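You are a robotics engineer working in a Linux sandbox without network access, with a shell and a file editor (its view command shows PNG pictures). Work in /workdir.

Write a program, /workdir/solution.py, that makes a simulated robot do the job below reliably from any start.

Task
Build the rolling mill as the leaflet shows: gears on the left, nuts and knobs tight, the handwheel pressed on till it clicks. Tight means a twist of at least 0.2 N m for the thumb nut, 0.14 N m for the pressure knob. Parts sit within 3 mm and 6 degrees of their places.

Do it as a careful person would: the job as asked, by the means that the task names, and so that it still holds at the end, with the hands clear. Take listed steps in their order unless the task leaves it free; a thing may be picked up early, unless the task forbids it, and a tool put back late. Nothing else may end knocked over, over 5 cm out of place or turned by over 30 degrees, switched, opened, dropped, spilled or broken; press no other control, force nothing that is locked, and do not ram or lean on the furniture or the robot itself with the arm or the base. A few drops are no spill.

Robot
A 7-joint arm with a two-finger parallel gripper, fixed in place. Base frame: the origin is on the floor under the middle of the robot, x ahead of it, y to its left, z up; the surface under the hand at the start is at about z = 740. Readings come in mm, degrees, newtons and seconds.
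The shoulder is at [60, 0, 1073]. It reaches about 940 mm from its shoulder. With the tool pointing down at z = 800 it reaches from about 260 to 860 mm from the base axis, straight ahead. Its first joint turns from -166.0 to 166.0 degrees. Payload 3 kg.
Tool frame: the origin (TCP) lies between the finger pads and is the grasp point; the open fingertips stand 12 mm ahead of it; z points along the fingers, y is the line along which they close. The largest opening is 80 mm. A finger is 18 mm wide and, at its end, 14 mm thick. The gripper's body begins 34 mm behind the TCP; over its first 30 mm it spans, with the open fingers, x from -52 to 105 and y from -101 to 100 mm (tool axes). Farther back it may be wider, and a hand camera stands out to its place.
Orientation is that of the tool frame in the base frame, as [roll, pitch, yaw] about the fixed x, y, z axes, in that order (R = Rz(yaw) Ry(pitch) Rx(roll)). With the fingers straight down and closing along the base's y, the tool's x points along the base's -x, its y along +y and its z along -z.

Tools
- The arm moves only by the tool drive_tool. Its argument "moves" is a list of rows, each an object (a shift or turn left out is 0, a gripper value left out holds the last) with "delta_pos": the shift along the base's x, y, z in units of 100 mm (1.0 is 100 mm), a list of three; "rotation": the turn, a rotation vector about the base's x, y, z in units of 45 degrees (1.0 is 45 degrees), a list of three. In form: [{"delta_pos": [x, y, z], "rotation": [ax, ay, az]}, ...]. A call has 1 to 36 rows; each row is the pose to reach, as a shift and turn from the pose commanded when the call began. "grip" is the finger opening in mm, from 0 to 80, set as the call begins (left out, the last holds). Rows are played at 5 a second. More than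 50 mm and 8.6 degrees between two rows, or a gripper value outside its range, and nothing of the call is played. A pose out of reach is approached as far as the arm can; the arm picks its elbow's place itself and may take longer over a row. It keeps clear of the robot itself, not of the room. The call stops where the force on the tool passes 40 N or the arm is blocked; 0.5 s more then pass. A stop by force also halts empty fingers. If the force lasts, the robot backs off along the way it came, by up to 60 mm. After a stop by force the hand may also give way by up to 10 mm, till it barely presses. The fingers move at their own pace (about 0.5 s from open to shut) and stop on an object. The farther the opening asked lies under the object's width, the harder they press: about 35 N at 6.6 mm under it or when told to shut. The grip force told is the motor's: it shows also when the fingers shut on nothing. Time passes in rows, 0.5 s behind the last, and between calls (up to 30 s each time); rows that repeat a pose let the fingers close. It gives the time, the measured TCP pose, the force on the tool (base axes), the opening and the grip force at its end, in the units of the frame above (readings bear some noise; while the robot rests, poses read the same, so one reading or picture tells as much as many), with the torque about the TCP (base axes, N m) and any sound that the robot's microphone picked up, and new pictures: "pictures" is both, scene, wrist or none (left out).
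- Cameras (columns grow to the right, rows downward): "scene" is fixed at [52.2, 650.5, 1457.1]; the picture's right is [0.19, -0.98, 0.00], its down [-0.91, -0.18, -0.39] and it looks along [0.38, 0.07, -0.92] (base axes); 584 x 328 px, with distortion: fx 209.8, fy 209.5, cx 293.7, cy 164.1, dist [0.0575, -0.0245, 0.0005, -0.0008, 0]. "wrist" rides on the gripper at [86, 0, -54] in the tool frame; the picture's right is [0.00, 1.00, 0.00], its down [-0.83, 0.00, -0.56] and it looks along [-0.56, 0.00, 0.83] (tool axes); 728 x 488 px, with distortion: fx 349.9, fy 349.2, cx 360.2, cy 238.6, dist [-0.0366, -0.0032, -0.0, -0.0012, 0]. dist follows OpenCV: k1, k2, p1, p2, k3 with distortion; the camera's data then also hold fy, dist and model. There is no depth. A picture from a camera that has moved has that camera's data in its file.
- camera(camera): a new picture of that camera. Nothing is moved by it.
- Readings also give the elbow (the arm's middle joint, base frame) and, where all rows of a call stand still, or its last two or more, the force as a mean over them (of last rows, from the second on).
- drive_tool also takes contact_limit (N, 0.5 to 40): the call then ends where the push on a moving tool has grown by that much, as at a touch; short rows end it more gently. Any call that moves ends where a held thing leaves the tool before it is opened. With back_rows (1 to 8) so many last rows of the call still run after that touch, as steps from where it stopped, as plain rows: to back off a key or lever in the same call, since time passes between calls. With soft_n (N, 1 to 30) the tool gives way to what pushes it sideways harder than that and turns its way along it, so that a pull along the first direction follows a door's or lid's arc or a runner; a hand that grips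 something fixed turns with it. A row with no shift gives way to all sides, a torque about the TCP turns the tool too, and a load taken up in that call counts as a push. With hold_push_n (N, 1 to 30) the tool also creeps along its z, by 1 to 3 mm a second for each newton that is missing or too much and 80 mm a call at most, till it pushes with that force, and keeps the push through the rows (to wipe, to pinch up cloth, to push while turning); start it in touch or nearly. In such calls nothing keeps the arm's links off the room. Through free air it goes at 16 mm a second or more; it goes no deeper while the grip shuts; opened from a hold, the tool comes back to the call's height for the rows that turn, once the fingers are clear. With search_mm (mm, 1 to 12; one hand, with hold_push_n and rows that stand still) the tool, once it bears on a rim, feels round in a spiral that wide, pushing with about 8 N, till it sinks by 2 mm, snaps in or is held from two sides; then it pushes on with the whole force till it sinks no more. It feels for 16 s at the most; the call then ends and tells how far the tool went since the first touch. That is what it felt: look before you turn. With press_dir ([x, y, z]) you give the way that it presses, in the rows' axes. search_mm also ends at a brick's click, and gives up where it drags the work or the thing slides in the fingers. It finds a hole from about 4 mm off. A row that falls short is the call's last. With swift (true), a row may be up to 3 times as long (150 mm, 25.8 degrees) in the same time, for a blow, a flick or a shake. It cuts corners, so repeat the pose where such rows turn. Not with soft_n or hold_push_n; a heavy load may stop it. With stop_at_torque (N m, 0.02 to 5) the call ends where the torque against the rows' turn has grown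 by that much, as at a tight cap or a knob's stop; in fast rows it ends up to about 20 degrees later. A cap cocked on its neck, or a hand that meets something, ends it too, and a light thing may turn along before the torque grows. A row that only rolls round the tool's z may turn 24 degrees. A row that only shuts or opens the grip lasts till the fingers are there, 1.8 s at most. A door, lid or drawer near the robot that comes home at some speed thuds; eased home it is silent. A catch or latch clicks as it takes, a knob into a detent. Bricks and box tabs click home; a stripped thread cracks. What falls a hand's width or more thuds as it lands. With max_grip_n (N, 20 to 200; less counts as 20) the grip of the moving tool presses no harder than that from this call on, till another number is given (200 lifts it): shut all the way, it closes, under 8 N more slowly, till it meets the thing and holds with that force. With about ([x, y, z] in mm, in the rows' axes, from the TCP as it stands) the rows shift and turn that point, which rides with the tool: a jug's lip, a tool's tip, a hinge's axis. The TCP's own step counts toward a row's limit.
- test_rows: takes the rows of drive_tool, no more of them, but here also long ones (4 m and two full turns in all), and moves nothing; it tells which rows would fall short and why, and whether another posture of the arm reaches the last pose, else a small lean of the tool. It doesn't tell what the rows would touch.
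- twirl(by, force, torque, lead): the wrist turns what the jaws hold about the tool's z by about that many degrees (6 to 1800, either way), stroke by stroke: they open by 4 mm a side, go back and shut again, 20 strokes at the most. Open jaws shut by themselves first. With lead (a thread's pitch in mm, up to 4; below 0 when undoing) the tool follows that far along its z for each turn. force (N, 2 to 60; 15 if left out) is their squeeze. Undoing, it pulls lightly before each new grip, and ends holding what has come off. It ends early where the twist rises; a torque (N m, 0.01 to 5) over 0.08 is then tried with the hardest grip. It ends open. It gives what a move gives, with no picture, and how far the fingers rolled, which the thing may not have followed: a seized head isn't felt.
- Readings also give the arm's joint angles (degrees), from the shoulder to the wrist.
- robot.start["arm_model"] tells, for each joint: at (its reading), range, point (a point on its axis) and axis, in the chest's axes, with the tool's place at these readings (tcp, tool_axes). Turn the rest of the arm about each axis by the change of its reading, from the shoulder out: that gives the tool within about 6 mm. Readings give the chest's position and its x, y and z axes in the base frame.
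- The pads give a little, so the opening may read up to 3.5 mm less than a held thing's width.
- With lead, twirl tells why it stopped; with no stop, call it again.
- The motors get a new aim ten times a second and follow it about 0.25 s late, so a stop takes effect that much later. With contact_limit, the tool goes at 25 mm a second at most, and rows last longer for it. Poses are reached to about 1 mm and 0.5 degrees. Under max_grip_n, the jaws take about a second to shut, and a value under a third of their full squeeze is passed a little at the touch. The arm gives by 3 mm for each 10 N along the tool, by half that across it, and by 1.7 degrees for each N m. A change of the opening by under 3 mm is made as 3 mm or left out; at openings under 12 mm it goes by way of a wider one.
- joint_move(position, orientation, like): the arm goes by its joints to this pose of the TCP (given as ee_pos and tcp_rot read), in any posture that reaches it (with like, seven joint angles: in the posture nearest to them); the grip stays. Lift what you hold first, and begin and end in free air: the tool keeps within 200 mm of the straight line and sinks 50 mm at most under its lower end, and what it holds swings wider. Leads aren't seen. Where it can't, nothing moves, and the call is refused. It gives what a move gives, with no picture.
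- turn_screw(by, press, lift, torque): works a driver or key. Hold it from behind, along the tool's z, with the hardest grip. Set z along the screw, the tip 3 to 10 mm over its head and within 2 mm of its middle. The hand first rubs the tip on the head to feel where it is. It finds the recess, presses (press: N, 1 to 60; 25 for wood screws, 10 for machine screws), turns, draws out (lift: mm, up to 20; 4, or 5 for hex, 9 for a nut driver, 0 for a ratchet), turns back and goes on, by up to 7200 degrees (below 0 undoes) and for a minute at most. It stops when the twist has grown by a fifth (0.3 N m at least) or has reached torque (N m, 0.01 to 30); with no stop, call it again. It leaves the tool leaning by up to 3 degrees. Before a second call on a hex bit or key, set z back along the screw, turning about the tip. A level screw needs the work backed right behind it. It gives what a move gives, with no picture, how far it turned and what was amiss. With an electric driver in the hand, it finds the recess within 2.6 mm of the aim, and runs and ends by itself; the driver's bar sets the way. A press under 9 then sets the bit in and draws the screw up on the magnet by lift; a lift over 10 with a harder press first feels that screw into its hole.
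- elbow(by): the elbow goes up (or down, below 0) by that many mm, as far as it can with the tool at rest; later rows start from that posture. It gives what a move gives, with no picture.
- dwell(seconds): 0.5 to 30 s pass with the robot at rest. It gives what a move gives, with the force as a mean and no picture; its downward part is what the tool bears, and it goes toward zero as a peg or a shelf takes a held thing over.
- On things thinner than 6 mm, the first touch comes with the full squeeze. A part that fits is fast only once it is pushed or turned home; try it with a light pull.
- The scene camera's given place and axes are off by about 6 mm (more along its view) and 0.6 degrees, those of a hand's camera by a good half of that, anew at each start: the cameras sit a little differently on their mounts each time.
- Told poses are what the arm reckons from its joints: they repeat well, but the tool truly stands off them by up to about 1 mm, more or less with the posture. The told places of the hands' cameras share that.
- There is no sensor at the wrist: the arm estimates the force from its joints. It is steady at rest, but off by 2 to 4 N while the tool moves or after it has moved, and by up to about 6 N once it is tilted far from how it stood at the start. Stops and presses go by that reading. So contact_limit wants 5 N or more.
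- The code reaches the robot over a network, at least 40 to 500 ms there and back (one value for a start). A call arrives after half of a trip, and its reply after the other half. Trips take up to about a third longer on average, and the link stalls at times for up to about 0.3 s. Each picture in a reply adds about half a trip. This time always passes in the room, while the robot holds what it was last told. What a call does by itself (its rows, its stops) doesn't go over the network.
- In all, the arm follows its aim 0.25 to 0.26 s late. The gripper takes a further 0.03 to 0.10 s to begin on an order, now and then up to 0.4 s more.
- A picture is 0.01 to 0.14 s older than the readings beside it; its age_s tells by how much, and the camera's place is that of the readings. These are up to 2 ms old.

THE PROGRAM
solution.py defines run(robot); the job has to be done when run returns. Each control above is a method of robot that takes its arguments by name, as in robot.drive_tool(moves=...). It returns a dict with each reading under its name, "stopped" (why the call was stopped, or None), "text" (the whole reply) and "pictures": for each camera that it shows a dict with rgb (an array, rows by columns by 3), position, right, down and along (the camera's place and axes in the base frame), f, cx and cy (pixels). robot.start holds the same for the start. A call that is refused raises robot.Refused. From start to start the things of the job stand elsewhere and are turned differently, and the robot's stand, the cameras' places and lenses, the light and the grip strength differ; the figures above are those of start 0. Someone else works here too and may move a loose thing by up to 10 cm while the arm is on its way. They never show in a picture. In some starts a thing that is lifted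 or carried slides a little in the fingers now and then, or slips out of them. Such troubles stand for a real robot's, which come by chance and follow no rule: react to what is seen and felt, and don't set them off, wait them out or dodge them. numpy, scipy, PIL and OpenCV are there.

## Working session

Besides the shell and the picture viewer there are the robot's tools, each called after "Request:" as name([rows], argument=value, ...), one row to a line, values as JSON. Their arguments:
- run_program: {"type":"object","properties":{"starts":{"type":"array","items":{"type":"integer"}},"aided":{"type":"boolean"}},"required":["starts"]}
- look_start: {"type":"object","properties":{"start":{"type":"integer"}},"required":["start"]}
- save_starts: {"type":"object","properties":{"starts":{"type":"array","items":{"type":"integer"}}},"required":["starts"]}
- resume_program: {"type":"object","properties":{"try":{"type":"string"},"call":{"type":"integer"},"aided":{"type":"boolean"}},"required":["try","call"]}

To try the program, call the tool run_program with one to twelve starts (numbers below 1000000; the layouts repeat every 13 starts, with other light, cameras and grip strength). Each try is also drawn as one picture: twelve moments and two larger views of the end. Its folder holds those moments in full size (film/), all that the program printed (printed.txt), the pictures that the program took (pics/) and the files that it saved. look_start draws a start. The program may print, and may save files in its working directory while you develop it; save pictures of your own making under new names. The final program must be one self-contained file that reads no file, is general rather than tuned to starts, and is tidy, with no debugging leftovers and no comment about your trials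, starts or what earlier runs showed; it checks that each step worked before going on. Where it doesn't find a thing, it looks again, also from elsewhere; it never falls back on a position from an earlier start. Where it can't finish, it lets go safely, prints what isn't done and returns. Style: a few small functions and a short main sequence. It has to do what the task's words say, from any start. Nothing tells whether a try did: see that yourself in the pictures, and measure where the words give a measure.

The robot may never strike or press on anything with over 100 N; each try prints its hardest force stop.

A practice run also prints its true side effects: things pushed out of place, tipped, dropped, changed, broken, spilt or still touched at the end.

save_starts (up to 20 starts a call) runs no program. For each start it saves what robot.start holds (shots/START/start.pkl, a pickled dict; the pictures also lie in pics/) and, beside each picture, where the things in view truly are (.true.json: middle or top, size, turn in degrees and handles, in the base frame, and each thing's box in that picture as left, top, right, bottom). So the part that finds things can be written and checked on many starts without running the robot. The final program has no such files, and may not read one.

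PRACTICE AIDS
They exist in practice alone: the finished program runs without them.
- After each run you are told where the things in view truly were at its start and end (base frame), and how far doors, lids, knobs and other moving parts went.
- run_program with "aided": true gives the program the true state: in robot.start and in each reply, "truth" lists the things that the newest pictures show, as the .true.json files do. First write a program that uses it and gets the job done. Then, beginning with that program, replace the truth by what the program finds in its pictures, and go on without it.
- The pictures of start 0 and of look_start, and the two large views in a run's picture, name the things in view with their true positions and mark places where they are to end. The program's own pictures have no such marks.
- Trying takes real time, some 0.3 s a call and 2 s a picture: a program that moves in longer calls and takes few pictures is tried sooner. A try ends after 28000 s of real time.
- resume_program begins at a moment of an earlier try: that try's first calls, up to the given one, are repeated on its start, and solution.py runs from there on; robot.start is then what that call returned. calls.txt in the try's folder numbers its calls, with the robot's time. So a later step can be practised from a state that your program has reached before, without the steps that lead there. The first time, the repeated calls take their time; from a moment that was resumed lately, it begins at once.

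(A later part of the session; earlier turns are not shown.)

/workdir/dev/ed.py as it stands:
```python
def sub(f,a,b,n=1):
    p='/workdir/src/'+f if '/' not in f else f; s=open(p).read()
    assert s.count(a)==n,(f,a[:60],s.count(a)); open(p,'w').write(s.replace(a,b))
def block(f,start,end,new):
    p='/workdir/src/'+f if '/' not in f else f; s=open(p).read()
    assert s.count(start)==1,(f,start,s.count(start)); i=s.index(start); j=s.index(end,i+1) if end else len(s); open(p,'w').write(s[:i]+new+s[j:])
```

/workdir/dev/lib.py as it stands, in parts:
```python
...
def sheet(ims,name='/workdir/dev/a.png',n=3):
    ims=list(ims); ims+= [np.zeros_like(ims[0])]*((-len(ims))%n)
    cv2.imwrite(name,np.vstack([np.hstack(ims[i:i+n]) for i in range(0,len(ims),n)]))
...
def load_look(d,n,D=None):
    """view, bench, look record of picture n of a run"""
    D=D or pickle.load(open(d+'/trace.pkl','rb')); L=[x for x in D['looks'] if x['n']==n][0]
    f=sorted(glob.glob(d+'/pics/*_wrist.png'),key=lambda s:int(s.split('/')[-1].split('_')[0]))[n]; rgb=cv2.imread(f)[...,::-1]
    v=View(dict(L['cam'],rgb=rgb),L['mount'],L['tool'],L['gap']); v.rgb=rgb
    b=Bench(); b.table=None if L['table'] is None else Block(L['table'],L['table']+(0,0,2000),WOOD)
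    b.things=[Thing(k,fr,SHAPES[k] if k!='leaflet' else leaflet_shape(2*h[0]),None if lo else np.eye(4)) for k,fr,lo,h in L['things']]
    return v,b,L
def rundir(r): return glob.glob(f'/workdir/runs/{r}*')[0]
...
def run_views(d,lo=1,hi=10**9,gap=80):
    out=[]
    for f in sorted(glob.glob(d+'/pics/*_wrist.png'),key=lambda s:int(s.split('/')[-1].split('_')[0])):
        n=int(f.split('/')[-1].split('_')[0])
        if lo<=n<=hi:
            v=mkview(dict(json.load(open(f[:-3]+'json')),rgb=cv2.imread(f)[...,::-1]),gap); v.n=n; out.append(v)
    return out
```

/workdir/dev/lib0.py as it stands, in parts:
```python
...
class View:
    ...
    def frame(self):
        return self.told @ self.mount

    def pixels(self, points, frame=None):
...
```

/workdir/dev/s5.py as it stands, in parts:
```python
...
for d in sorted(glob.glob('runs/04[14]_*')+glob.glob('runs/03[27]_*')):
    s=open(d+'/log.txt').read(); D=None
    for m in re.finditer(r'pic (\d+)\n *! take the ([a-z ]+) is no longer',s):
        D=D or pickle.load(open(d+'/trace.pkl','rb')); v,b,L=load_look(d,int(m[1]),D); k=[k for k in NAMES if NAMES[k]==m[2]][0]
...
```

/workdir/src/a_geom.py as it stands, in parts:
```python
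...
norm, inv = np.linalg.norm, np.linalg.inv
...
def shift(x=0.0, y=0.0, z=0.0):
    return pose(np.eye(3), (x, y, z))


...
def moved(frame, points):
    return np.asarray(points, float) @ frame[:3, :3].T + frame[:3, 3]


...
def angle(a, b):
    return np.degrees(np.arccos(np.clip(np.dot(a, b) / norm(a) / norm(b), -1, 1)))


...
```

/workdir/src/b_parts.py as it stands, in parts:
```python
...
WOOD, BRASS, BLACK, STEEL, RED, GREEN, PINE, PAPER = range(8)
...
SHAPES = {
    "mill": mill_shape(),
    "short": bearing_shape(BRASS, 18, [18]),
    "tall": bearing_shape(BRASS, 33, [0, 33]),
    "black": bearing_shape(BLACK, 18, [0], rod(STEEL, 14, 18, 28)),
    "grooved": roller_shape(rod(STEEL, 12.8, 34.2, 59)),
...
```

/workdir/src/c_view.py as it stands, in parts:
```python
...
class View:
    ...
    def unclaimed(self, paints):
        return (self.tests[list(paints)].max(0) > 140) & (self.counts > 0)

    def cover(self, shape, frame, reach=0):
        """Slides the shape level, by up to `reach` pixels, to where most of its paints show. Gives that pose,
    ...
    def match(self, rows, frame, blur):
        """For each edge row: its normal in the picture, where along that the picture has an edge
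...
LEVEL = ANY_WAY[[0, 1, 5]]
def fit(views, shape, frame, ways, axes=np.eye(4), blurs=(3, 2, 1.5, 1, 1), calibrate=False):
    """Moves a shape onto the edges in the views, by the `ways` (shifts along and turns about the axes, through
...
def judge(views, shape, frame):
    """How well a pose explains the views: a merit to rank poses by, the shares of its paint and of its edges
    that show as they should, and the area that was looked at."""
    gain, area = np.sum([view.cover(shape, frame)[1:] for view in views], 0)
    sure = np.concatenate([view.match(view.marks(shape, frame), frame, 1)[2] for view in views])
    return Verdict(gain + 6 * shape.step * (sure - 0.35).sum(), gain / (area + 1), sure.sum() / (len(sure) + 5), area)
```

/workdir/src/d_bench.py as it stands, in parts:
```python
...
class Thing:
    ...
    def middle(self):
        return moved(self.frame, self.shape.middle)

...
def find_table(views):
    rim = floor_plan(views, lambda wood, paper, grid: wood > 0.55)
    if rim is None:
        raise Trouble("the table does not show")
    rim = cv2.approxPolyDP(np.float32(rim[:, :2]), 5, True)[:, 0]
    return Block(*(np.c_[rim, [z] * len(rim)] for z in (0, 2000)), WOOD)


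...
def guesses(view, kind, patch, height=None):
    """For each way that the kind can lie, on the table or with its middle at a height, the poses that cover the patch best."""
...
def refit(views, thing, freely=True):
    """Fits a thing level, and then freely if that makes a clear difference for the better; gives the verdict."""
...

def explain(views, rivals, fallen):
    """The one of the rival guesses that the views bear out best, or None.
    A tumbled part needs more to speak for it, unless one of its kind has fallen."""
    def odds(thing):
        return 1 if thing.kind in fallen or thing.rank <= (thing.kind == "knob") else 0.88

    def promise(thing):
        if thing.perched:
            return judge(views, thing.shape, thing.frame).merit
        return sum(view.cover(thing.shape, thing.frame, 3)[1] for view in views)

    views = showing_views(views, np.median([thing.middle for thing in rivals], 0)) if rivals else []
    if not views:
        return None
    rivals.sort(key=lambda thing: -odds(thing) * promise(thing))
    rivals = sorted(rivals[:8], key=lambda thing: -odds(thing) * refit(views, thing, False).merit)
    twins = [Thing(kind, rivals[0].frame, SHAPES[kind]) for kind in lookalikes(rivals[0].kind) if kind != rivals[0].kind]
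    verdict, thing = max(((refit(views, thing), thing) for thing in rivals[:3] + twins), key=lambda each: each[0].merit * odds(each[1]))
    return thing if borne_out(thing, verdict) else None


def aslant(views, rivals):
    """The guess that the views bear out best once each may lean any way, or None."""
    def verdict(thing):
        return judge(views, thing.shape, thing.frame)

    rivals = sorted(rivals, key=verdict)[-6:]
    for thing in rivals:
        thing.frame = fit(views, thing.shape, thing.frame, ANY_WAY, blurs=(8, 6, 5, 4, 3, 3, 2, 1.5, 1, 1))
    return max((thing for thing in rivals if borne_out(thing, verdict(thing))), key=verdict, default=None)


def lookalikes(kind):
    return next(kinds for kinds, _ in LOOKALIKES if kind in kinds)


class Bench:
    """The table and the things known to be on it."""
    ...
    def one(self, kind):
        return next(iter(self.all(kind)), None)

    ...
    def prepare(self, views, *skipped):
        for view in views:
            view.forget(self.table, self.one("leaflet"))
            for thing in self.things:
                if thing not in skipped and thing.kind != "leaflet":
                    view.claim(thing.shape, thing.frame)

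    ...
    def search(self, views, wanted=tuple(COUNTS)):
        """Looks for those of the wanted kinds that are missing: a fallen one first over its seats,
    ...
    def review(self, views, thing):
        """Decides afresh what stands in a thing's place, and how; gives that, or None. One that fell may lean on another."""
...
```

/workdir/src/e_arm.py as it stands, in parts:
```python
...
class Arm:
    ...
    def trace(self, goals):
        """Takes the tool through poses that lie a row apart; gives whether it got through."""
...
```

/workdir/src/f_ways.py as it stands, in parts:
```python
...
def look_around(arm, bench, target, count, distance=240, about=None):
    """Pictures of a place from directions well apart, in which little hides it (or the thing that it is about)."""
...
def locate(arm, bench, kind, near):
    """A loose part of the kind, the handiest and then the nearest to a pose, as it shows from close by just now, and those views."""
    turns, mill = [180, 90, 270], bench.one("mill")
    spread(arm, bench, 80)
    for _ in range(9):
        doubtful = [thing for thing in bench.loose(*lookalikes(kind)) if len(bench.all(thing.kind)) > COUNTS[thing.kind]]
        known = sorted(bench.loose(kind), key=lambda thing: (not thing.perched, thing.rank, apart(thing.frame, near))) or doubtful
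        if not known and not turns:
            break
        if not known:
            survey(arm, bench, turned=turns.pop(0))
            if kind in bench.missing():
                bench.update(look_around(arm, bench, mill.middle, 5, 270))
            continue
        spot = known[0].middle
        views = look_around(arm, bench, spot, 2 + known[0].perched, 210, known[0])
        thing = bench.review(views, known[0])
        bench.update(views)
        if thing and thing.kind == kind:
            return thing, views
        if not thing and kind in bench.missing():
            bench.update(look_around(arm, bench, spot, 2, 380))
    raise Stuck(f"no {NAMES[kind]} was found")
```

View /workdir/dev/a.png

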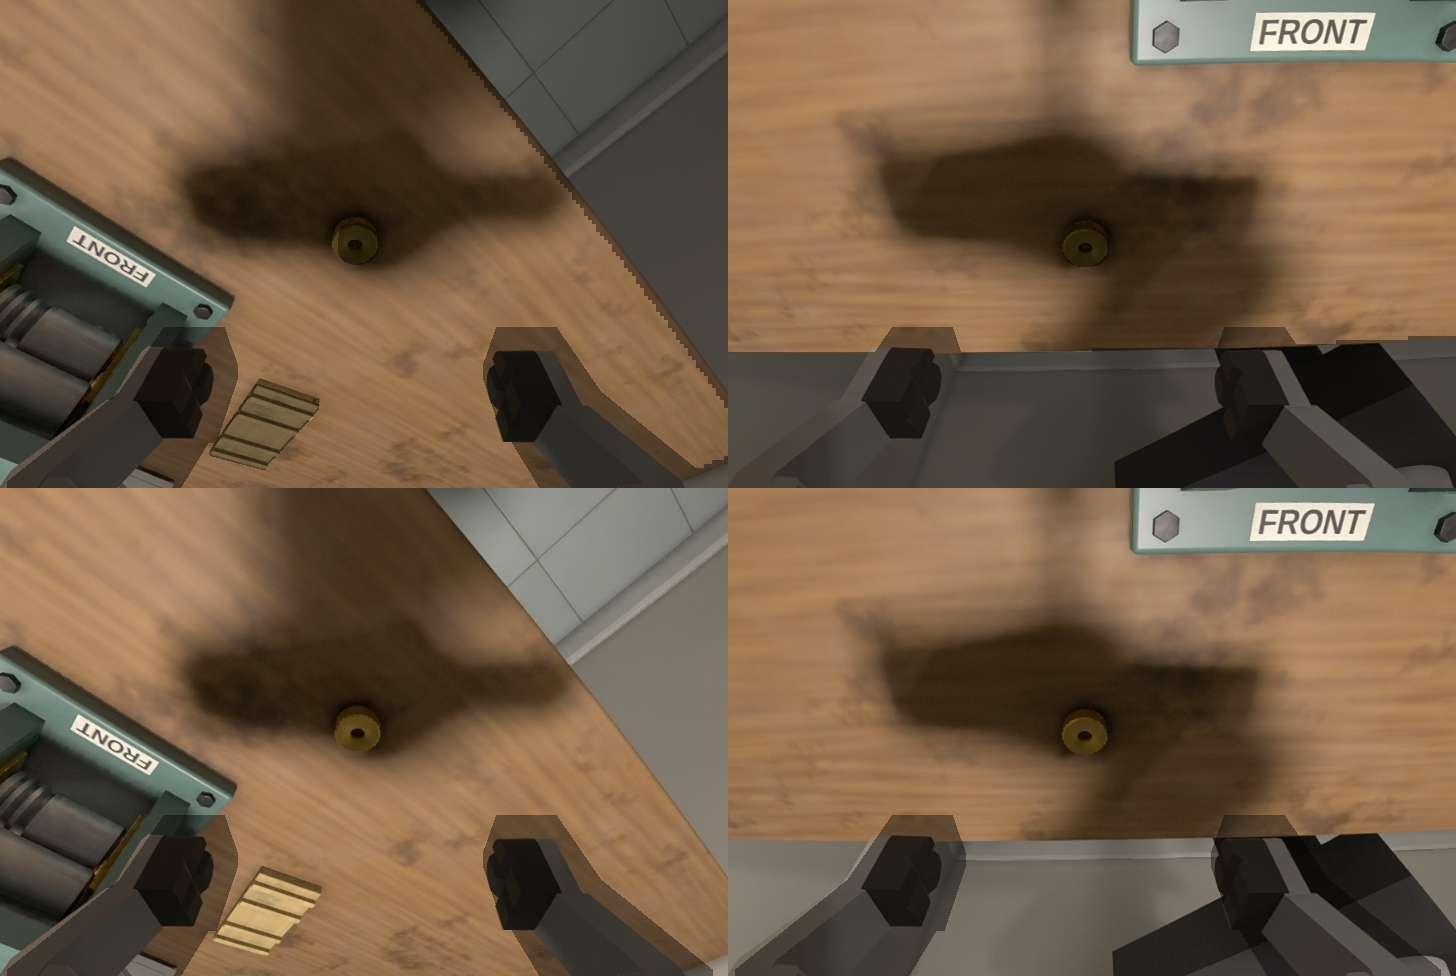

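```bash
cd /workdir; export OMP_NUM_THREADS=1; cat > dev/n3.py <<'E'
exec(open('dev/lib.py').read())
d=rundir('053_start93'); allv=run_views(d,589,595); sh=SHAPES['nut']; F=shift(79,524,740)
early=run_views(d,1,20); T=find_table(early)
_b=borne_out
def borne_out(t,v):
    print('    borne',t.kind,t.middle.round(1),t.rank,round(angle(t.frame[:3,2],(0,0,1))),np.round(v,2)); return _b(t,v)
vs=allv[:2]
b=Bench(); b.table=T
f=fit(vs,sh,F,LEVEL,blurs=(5,3,2,1.5,1)); t=Thing('nut',f,sh); b.things=[t]
print([np.round(judge([v],sh,fit([v],sh,f,LEVEL,blurs=(3,2,1.5,1))),2) for v in vs])
r=b.review(vs,t); print('review',r)
b.search(vs,['nut'])
E
time python3 dev/n3.py; grep -n "def judge" -A32 src/c_view*; grep -n "look_around(" src/*.py; cat dev/mk.sh
```

```text
[array([759.57,   0.81,   0.59, 556.55]), array([849.97,   0.84,   0.66, 554.61])]
    borne short [ 82.5 519.5 749. ] 3 180 [ 479.54    0.48    0.21 2353.45]
review None
    borne nut [ 80.9 525.  747.2] 0 0 [ 995.08    0.78    0.4  1108.85]
    borne short [263.2 617.9 760. ] 1 90 [ 763.68    0.39    0.45 1297.13]
    borne nut [ 77.9 526.8 747.2] 0 0 [1114.11    0.8     0.44 1116.12]
199:def judge(views, shape, frame):
200-    """How well a pose explains the views: a merit to rank poses by, the shares of its paint and of its edges
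201-    that show as they should, and the area that was looked at."""
202-    gain, area = np.sum([view.cover(shape, frame)[1:] for view in views], 0)
203-    sure = np.concatenate([view.match(view.marks(shape, frame), frame, 1)[2] for view in views])
204-    return Verdict(gain + 6 * shape.step * (sure - 0.35).sum(), gain / (area + 1), sure.sum() / (len(sure) + 5), area)
src/f_ways.py:150:def look_around(arm, bench, target, count, distance=240, about=None):
src/f_ways.py:211:    around, close = look_around(arm, bench, mill.middle, 4, 280, mill), []
src/f_ways.py:264:                bench.update(look_around(arm, bench, mill.middle, 5, 270))
src/f_ways.py:267:        views = look_around(arm, bench, spot, 2 + known[0].perched, 210, known[0])
src/f_ways.py:273:            bench.update(look_around(arm, bench, spot, 2, 380))
src/h_job.py:157:        bench.update(look_around(arm, bench, np.r_[lost.middle[:2], TABLE + 40], 4, 300))
#!/bin/bash
# builds solution.py: sources + the given dev files
cd /workdir; cat src/[a-z]_*.py "$@" > solution.py; python3 -m pyflakes solution.py 2>/dev/null | head; python3 -c "import ast;ast.parse(open('solution.py').read())"
real	0m2.655s
user	0m2.546s
sys	0m0.108s
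```

```bash
cd /workdir; export OMP_NUM_THREADS=1; cat > dev/n4.py <<'E'
exec(open('dev/lib.py').read())
d=rundir('053_start93'); allv=run_views(d,589,595); sh=SHAPES['nut']; F=shift(79,524,740)
early=run_views(d,1,20); T=find_table(early)
vs=allv[:2]
b=Bench(); b.table=T; b.prepare(vs)
f=fit(vs,sh,F,LEVEL,blurs=(5,3,2,1.5,1)); t=Thing('nut',f,sh)
skin=moved(t.frame,sh.skin)
R=[t]+[g for v in vs for k in lookalikes('nut') for g in guesses(v,k,v.pixels(skin),False)]
print(sorted([(round(sum(v.cover(x.shape,x.frame,3)[1] for v in vs)),x.kind,x.rank) for x in R],reverse=True)[:40])
ims=[]
for v in vs:
    p=v.pixels(t.middle).astype(int); m=np.float32(v.unclaimed([BRASS]))[p[1]-60:p[1]+60,p[0]-60:p[0]+60]
    ims+=[cv2.resize(np.uint8(np.dstack([m*255/max(m.max(),1)]*3)),(300,300)), cv2.resize(v.rgb[p[1]-60:p[1]+60,p[0]-60:p[0]+60,::-1]*2,(300,300))]
sheet(ims,n=4)
E
time python3 dev/n4.py; ls dev/*.py | tr '\n' ' '; ls runs | sed 's/_.*//' | uniq | tail -8; ls runs/050_start8*/ runs/052*/trace.pkl | head -30
```

```text
[(1166, 'short', 3), (1166, 'short', 0), (1149, 'short', 3), (1149, 'short', 0), (1146, 'short', 3), (1146, 'short', 0), (1144, 'short', 3), (1144, 'short', 0), (1107, 'short', 3), (1107, 'short', 0), (1051, 'short', 2), (1051, 'short', 2), (1037, 'short', 2), (1037, 'short', 2), (1000, 'tall', 2), (1000, 'tall', 2), (993, 'short', 3), (993, 'short', 0), (992, 'short', 2), (988, 'short', 2), (959, 'nut', 0), (943, 'nut', 0), (918, 'nut', 0), (877, 'tall', 2), (876, 'nut', 2), (876, 'nut', 2), (844, 'nut', 1), (840, 'nut', 1), (840, 'nut', 1), (829, 'nut', 1), (818, 'nut', 1), (816, 'nut', 1), (801, 'tall', 0), (793, 'tall', 0), (716, 'tall', 2), (716, 'tall', 2), (629, 'tall', 1), (629, 'tall', 1), (624, 'short', 1), (624, 'short', 1)]
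dev/c1.py dev/c2.py dev/cfg.py dev/ch.py dev/dim.py dev/drop.py dev/e1.py dev/e2.py dev/e3.py dev/e4.py dev/e5.py dev/e6.py dev/e7.py dev/ed.py dev/exp_head.py dev/fake.py dev/g1.py dev/geo.py dev/h1.py dev/h2.py dev/h3.py dev/ik1.py dev/k1.py dev/k2.py dev/k3.py dev/k4.py dev/k5.py dev/k6.py dev/lay.py dev/leaf.py dev/lib.py dev/lib0.py dev/lk.py dev/lost.py dev/m1.py dev/m2.py dev/m3.py dev/m4.py dev/n1.py dev/n2.py dev/n3.py dev/n4.py dev/nd.py dev/p1.py dev/p2.py dev/p3.py dev/p4.py dev/p5.py dev/pv.py dev/qs.py dev/qs2.py dev/r.py dev/r1.py dev/r2.py dev/ranks.py dev/s1.py dev/s2.py dev/s3.py dev/s4.py dev/s5.py dev/sheet.py dev/slips.py dev/srch.py dev/t1.py dev/t2.py dev/tr.py dev/trace.py dev/truth.py dev/x1.py dev/x2.py dev/x3.py dev/x4.py dev/x5.py 046
047
048
049
050
051
052
053
runs/052_start62/trace.pkl
runs/052_start63/trace.pkl
runs/052_start64/trace.pkl
runs/052_start65/trace.pkl
runs/052_start66/trace.pkl
runs/052_start67/trace.pkl
runs/052_start68/trace.pkl
runs/052_start73/trace.pkl

runs/050_start82/:
calls.txt
film
film.png
pics
printed.txt
solution.py

runs/050_start83/:
calls.txt
film
film.png
pics
printed.txt
solution.py

runs/050_start84/:
calls.txt
film
film.png
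pics
real	0m1.068s
user	0m0.983s
sys	0m0.084s
```

View /workdir/dev/a.png

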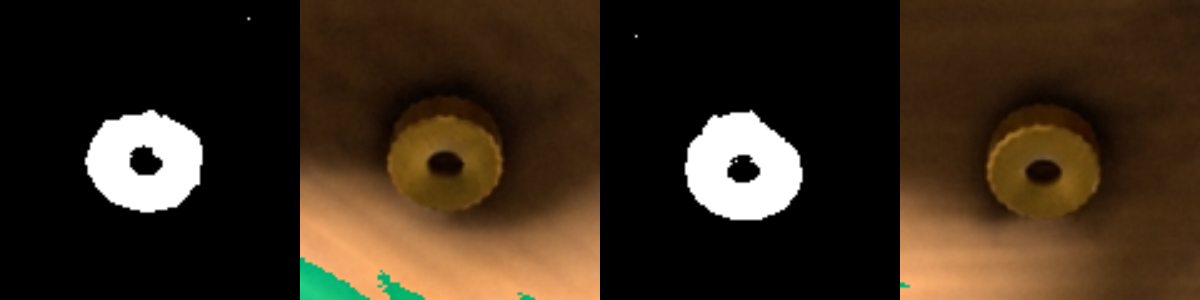

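```bash
cd /workdir; export OMP_NUM_THREADS=1; cat > /tmp/e.py <<'E'
exec(open('/workdir/dev/ed.py').read())
import glob
D=glob.glob('/workdir/src/d_bench*')[0]; F=glob.glob('/workdir/src/f_ways*')[0]
def rep(f,a,b):
    s=open(f).read(); assert s.count(a)==1,(f,a); open(f,'w').write(s.replace(a,b))
rep(D,"""    rivals = sorted(rivals[:8], key=lambda thing: -odds(thing) * refit(views, thing, False).merit)
""","""    best_of_kind = {thing.kind: thing for thing in reversed(rivals)}
    finalists = [thing for place, thing in enumerate(rivals) if place < 8 or thing is best_of_kind[thing.kind]]
    rivals = sorted(finalists, key=lambda thing: -odds(thing) * refit(views, thing, False).merit)
""")
rep(F,"""    for _ in range(9):
        doubtful""","""    for attempt in range(9):
        doubtful""")
rep(F,"look_around(arm, bench, spot, 2 + known[0].perched, 210, known[0])","look_around(arm, bench, spot, min(2 + known[0].perched + attempt // 2, 4), 210, known[0])")
E
python3 /tmp/e.py; diff -r old/src_053 src; python3 dev/n3.py; sed -n 1,60p dev/trace.py; nproc; ls -d runs/*/trace.pkl | sed 's/_.*//' | uniq -c
```

```text
diff -r old/src_053/d_bench.py src/d_bench.py
152c152,154
<     rivals = sorted(rivals[:8], key=lambda thing: -odds(thing) * refit(views, thing, False).merit)
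---
>     best_of_kind = {thing.kind: thing for thing in reversed(rivals)}
>     finalists = [thing for place, thing in enumerate(rivals) if place < 8 or thing is best_of_kind[thing.kind]]
>     rivals = sorted(finalists, key=lambda thing: -odds(thing) * refit(views, thing, False).merit)
diff -r old/src_053/f_ways.py src/f_ways.py
256c256
<     for _ in range(9):
---
>     for attempt in range(9):
267c267
<         views = look_around(arm, bench, spot, 2 + known[0].perched, 210, known[0])
---
>         views = look_around(arm, bench, spot, min(2 + known[0].perched + attempt // 2, 4), 210, known[0])
[array([759.57,   0.81,   0.59, 556.55]), array([849.97,   0.84,   0.66, 554.61])]
    borne nut [ 80.1 526.3 746.7] 0 7 [ 955.44    0.8     0.37 1111.53]
review None
    borne nut [ 80.9 525.  747.2] 0 0 [ 995.08    0.78    0.4  1108.85]
    borne short [263.2 617.9 760. ] 1 90 [ 763.68    0.39    0.45 1297.13]
    borne nut [ 77.9 526.8 747.2] 0 0 [1114.11    0.8     0.44 1116.12]


# ---- dev trace (not part of the final program)
import pickle, time, os, functools
np.set_printoptions(precision=1, suppress=True, linewidth=200)
_KINDS={'short bearing':'short','tall bearing':'tall','black bearing':'black','grooved roller':'grooved','plain roller':'plain','mill bridge':'bridge','thumb nut':'nut','pressure knob':'knob','red handwheel':'wheel','screw holder':'holder','roller rest':'rest','leaflet':'leaflet'}
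class _T: arm=None; bench=None; calls=0; pics=0; truth=None; looks=[]; snaps=[]; f=None; depth=0; start=None
def _log(*a):
    if _T.f is None: _T.f=open('log.txt','w')
    print(' '*_T.depth+' '.join(str(x) for x in a),file=_T.f,flush=True)
def _M():
    m=_T.bench and _T.bench.one('mill'); return m.frame if m else np.eye(4)
def _state(b): return [(t.kind,t.frame.copy(),t.loose,t.shape.half) for t in b.things]
def _cmp(t):
    ts=[x for x in (_T.truth or []) if _KINDS.get(x['name'])==t.kind]
    if not ts: return ''
    x=min(ts,key=lambda x:norm(x['centre']-t.middle)); return f"err{(t.middle-x['centre'])@_M()[:3,:3]} tilt {angle(t.frame[:3,2],(0,0,1)):.0f}/{x['tilt']}"
def _d(t): return 'None' if t is None else f"{t.kind}{moved(inv(_M()),t.middle)} r{t.rank} {_cmp(t)}"
_call=Arm.call
def _c(self,control,**k):
    _T.calls+=1
    try: return _call(self,control,**k)
    finally:
        r=self.reply; o={a:(round(b,2) if isinstance(b,float) else b) for a,b in k.items() if a in('grip','contact_limit','stop_at_torque','search_mm','hold_push_n')}
        _log(f". {_T.calls} {r['time_s']:.0f}s {control[0]}{len(k.get('moves',''))}",o or '',(inv(_M())@self.tool)[:3,3],f"t{askew(self.tool,DOWN):.0f} F",self.force,'g',self.gap,"q"+",".join(f"{a:.0f}" for a in self.angles),r.get('heard') or '',(r['stopped'] or '').replace('stopped in ','').replace('the force on the tool changed by as much as was asked','touch').replace('; the commanded pose is now the measured one','')[:110])
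Arm.call=_c
_swing=Arm.swing
def _s(self,*a):
    _T.calls+=1; r=_swing(self,*a); _log(f". {_T.calls} {self.reply['time_s']:.0f}s j",(inv(_M())@self.tool)[:3,3],"q"+",".join(f"{a:.0f}" for a in self.angles),r or ''); return r
Arm.swing=_s
def _look(self):
    _T.calls+=1; _T.pics+=1; r=self.robot.camera(camera='wrist'); _T.truth=r.get('truth'); p=r['pictures']['wrist']
    _T.looks.append(dict(n=_T.pics,call=_T.calls,cam={k:v for k,v in p.items() if k!='rgb'},mount=self.mount,tool=self.tool,gap=self.gap,truth=_T.truth,things=_state(_T.bench),table=_T.bench.table and _T.bench.table.low,held=self.held and (self.held.kind,self.in_hand)))
    _log(f". {_T.calls} pic {_T.pics}"); return View(p,self.mount,self.tool,self.gap)
Arm.look=_look
def _wrap(name,before=None,after=None,cls=None):
    f=getattr(cls,name) if cls else globals()[name]
    @functools.wraps(f)
    def g(*a,**k):
        _log('>',name,before(*a,**k) if before else ''); _T.depth+=1; t=time.process_time()
        try: r=f(*a,**k)
        except Trouble as e: _T.depth-=1; _log('!',name,e); raise
        _T.depth-=1; _log('<',name,after(r,*a,**k) if after else '',f'cpu{time.process_time()-t:.1f}'); return r
    setattr(cls,name,g) if cls else globals().__setitem__(name,g)
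def _snap(arm,bench,kind,seat):
    if _T.snaps and _T.snaps[-1]['seat'] is seat: return kind+' again'
    _T.snaps.append(dict(call=_T.calls,kind=kind,seat=seat,things=_state(bench),table=bench.table.low,mount=arm.mount)); _dump(); return f'{kind} {seat[:3,3]} STEP {len(_T.snaps)-1} at call {_T.calls}'
def _dump(): pickle.dump(dict(looks=_T.looks,snaps=_T.snaps,start=_T.start),open('trace.pkl','wb'))
def _inhand(arm,*a):
    h=inv(arm.in_hand); return f"tcp in part {h[:3,3]} pivot {askew(h,DOWN):.1f} {_cmp(arm.held)}"
def _checked(r,arm,bench,view):
    v=judge([view],arm.held.shape,arm.held.frame); m=bench.one('mill'); bench.prepare([view],m); f=inv(m.frame)@fit([view],m.shape,m.frame,LEVEL)
    return f"{_inhand(arm)} p{v.paint:.2f} e{v.edges:.2f} mill refit {f[:2,3]} {heading(f[:,0]):.1f}"
_wrap('find_mill',after=lambda r,a,b:f"{_M()[:3,3]}")
_wrap('true_camera',after=lambda r,a,b,v:f"{_M()[:3,3]} {heading(_M()[:,0]):.2f} mount {a.mount[:3,3]} {rotvec(a.mount).round(2).tolist()}")
_wrap('survey',after=lambda r,a,b,*x,**k:f"missing {b.missing()}")
_wrap('locate',lambda a,b,k,n:k,lambda r,*a:_d(r[0]))
_wrap('review',lambda s,v,t:_d(t),lambda r,*a:_d(r),Bench)
_wrap('update',None,lambda r,s,v:f"missing {s.missing()}",Bench)
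_wrap('drag_out',lambda a,b,t:_d(t)); _wrap('plan_move',after=lambda r,*a:r and f"to {(inv(_M())@seat_of(r[1]))[:3,3]} {'holder' if r[1].base else ''}")
1
      2 runs/026
      7 runs/027
      1 runs/028
      1 runs/029
      1 runs/030
      8 runs/031
     12 runs/032
     12 runs/037
     12 runs/041
      1 runs/042
      1 runs/043
     12 runs/044
      1 runs/051
      8 runs/052
```

```bash
cd /workdir; nproc; export OMP_NUM_THREADS=1; cat > dev/n5.py <<'E'
exec(open('dev/lib.py').read())
import re,copy
new=explain
src=open('old/src_053/d_bench.py').read(); exec(src[src.index('def explain'):src.index('def aslant')]); old=explain
n=0;diff=0
for d in sys.argv[1:]:
    D=pickle.load(open(d+'/trace.pkl','rb')); lines=open(d+'/log.txt').read().split('\n'); pics=[]
    for ln in lines:
        m=re.search(r'pic (\d+)',ln)
        if m: pics.append(int(m[1]))
        m=re.match(r'\s*> review (\w+)\[([^\]]*)\]',ln)
        if m:
            L=[load_look(d,k,D) for k in pics[-2:]]; vs=[x[0] for x in L]; b=L[-1][1]
            p=moved(b.one('mill').frame,np.array(m[2].split(),float)); t=min(b.things,key=lambda t:norm(t.middle-p)); out=[]
            if len(lookalikes(t.kind))<2: continue
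            for explain in (old,new):
                bb=Bench(); bb.table=b.table; tt=Thing(t.kind,t.frame.copy(),t.shape); bb.things=[x for x in b.things if x is not t]+[tt]
                r=bb.review(vs,tt); out.append(r and (r.kind,r.middle.round(1),r.rank))
            n+=1; a,c=out
            if (a is None)!=(c is None) or a and (a[0]!=c[0] or norm(a[1]-c[1])>1 or a[2]!=c[2]): diff+=1; print(d,pics[-2:],t.kind,out,flush=True)
print(n,'reviews',diff,'differ')
E
ls -d runs/044_*/ | xargs -P 6 -n 2 timeout 240 python3 dev/n5.py
```

```text
2
19 reviews 0 differ
36 reviews 0 differ
```

```bash
cd /workdir; dev/mk.sh; cp -r src old/src_054; cp runs/053_start93/solution.py old/solution_053.py; diff old/solution_053.py solution.py; wc -l solution.py
```

```text
647c647,649
<     rivals = sorted(rivals[:8], key=lambda thing: -odds(thing) * refit(views, thing, False).merit)
---
>     best_of_kind = {thing.kind: thing for thing in reversed(rivals)}
>     finalists = [thing for place, thing in enumerate(rivals) if place < 8 or thing is best_of_kind[thing.kind]]
>     rivals = sorted(finalists, key=lambda thing: -odds(thing) * refit(views, thing, False).merit)
1241c1243
<     for _ in range(9):
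---
>     for attempt in range(9):
1252c1254
<         views = look_around(arm, bench, spot, 2 + known[0].perched, 210, known[0])
---
>         views = look_around(arm, bench, spot, min(2 + known[0].perched + attempt // 2, 4), 210, known[0])
1797 solution.py
```

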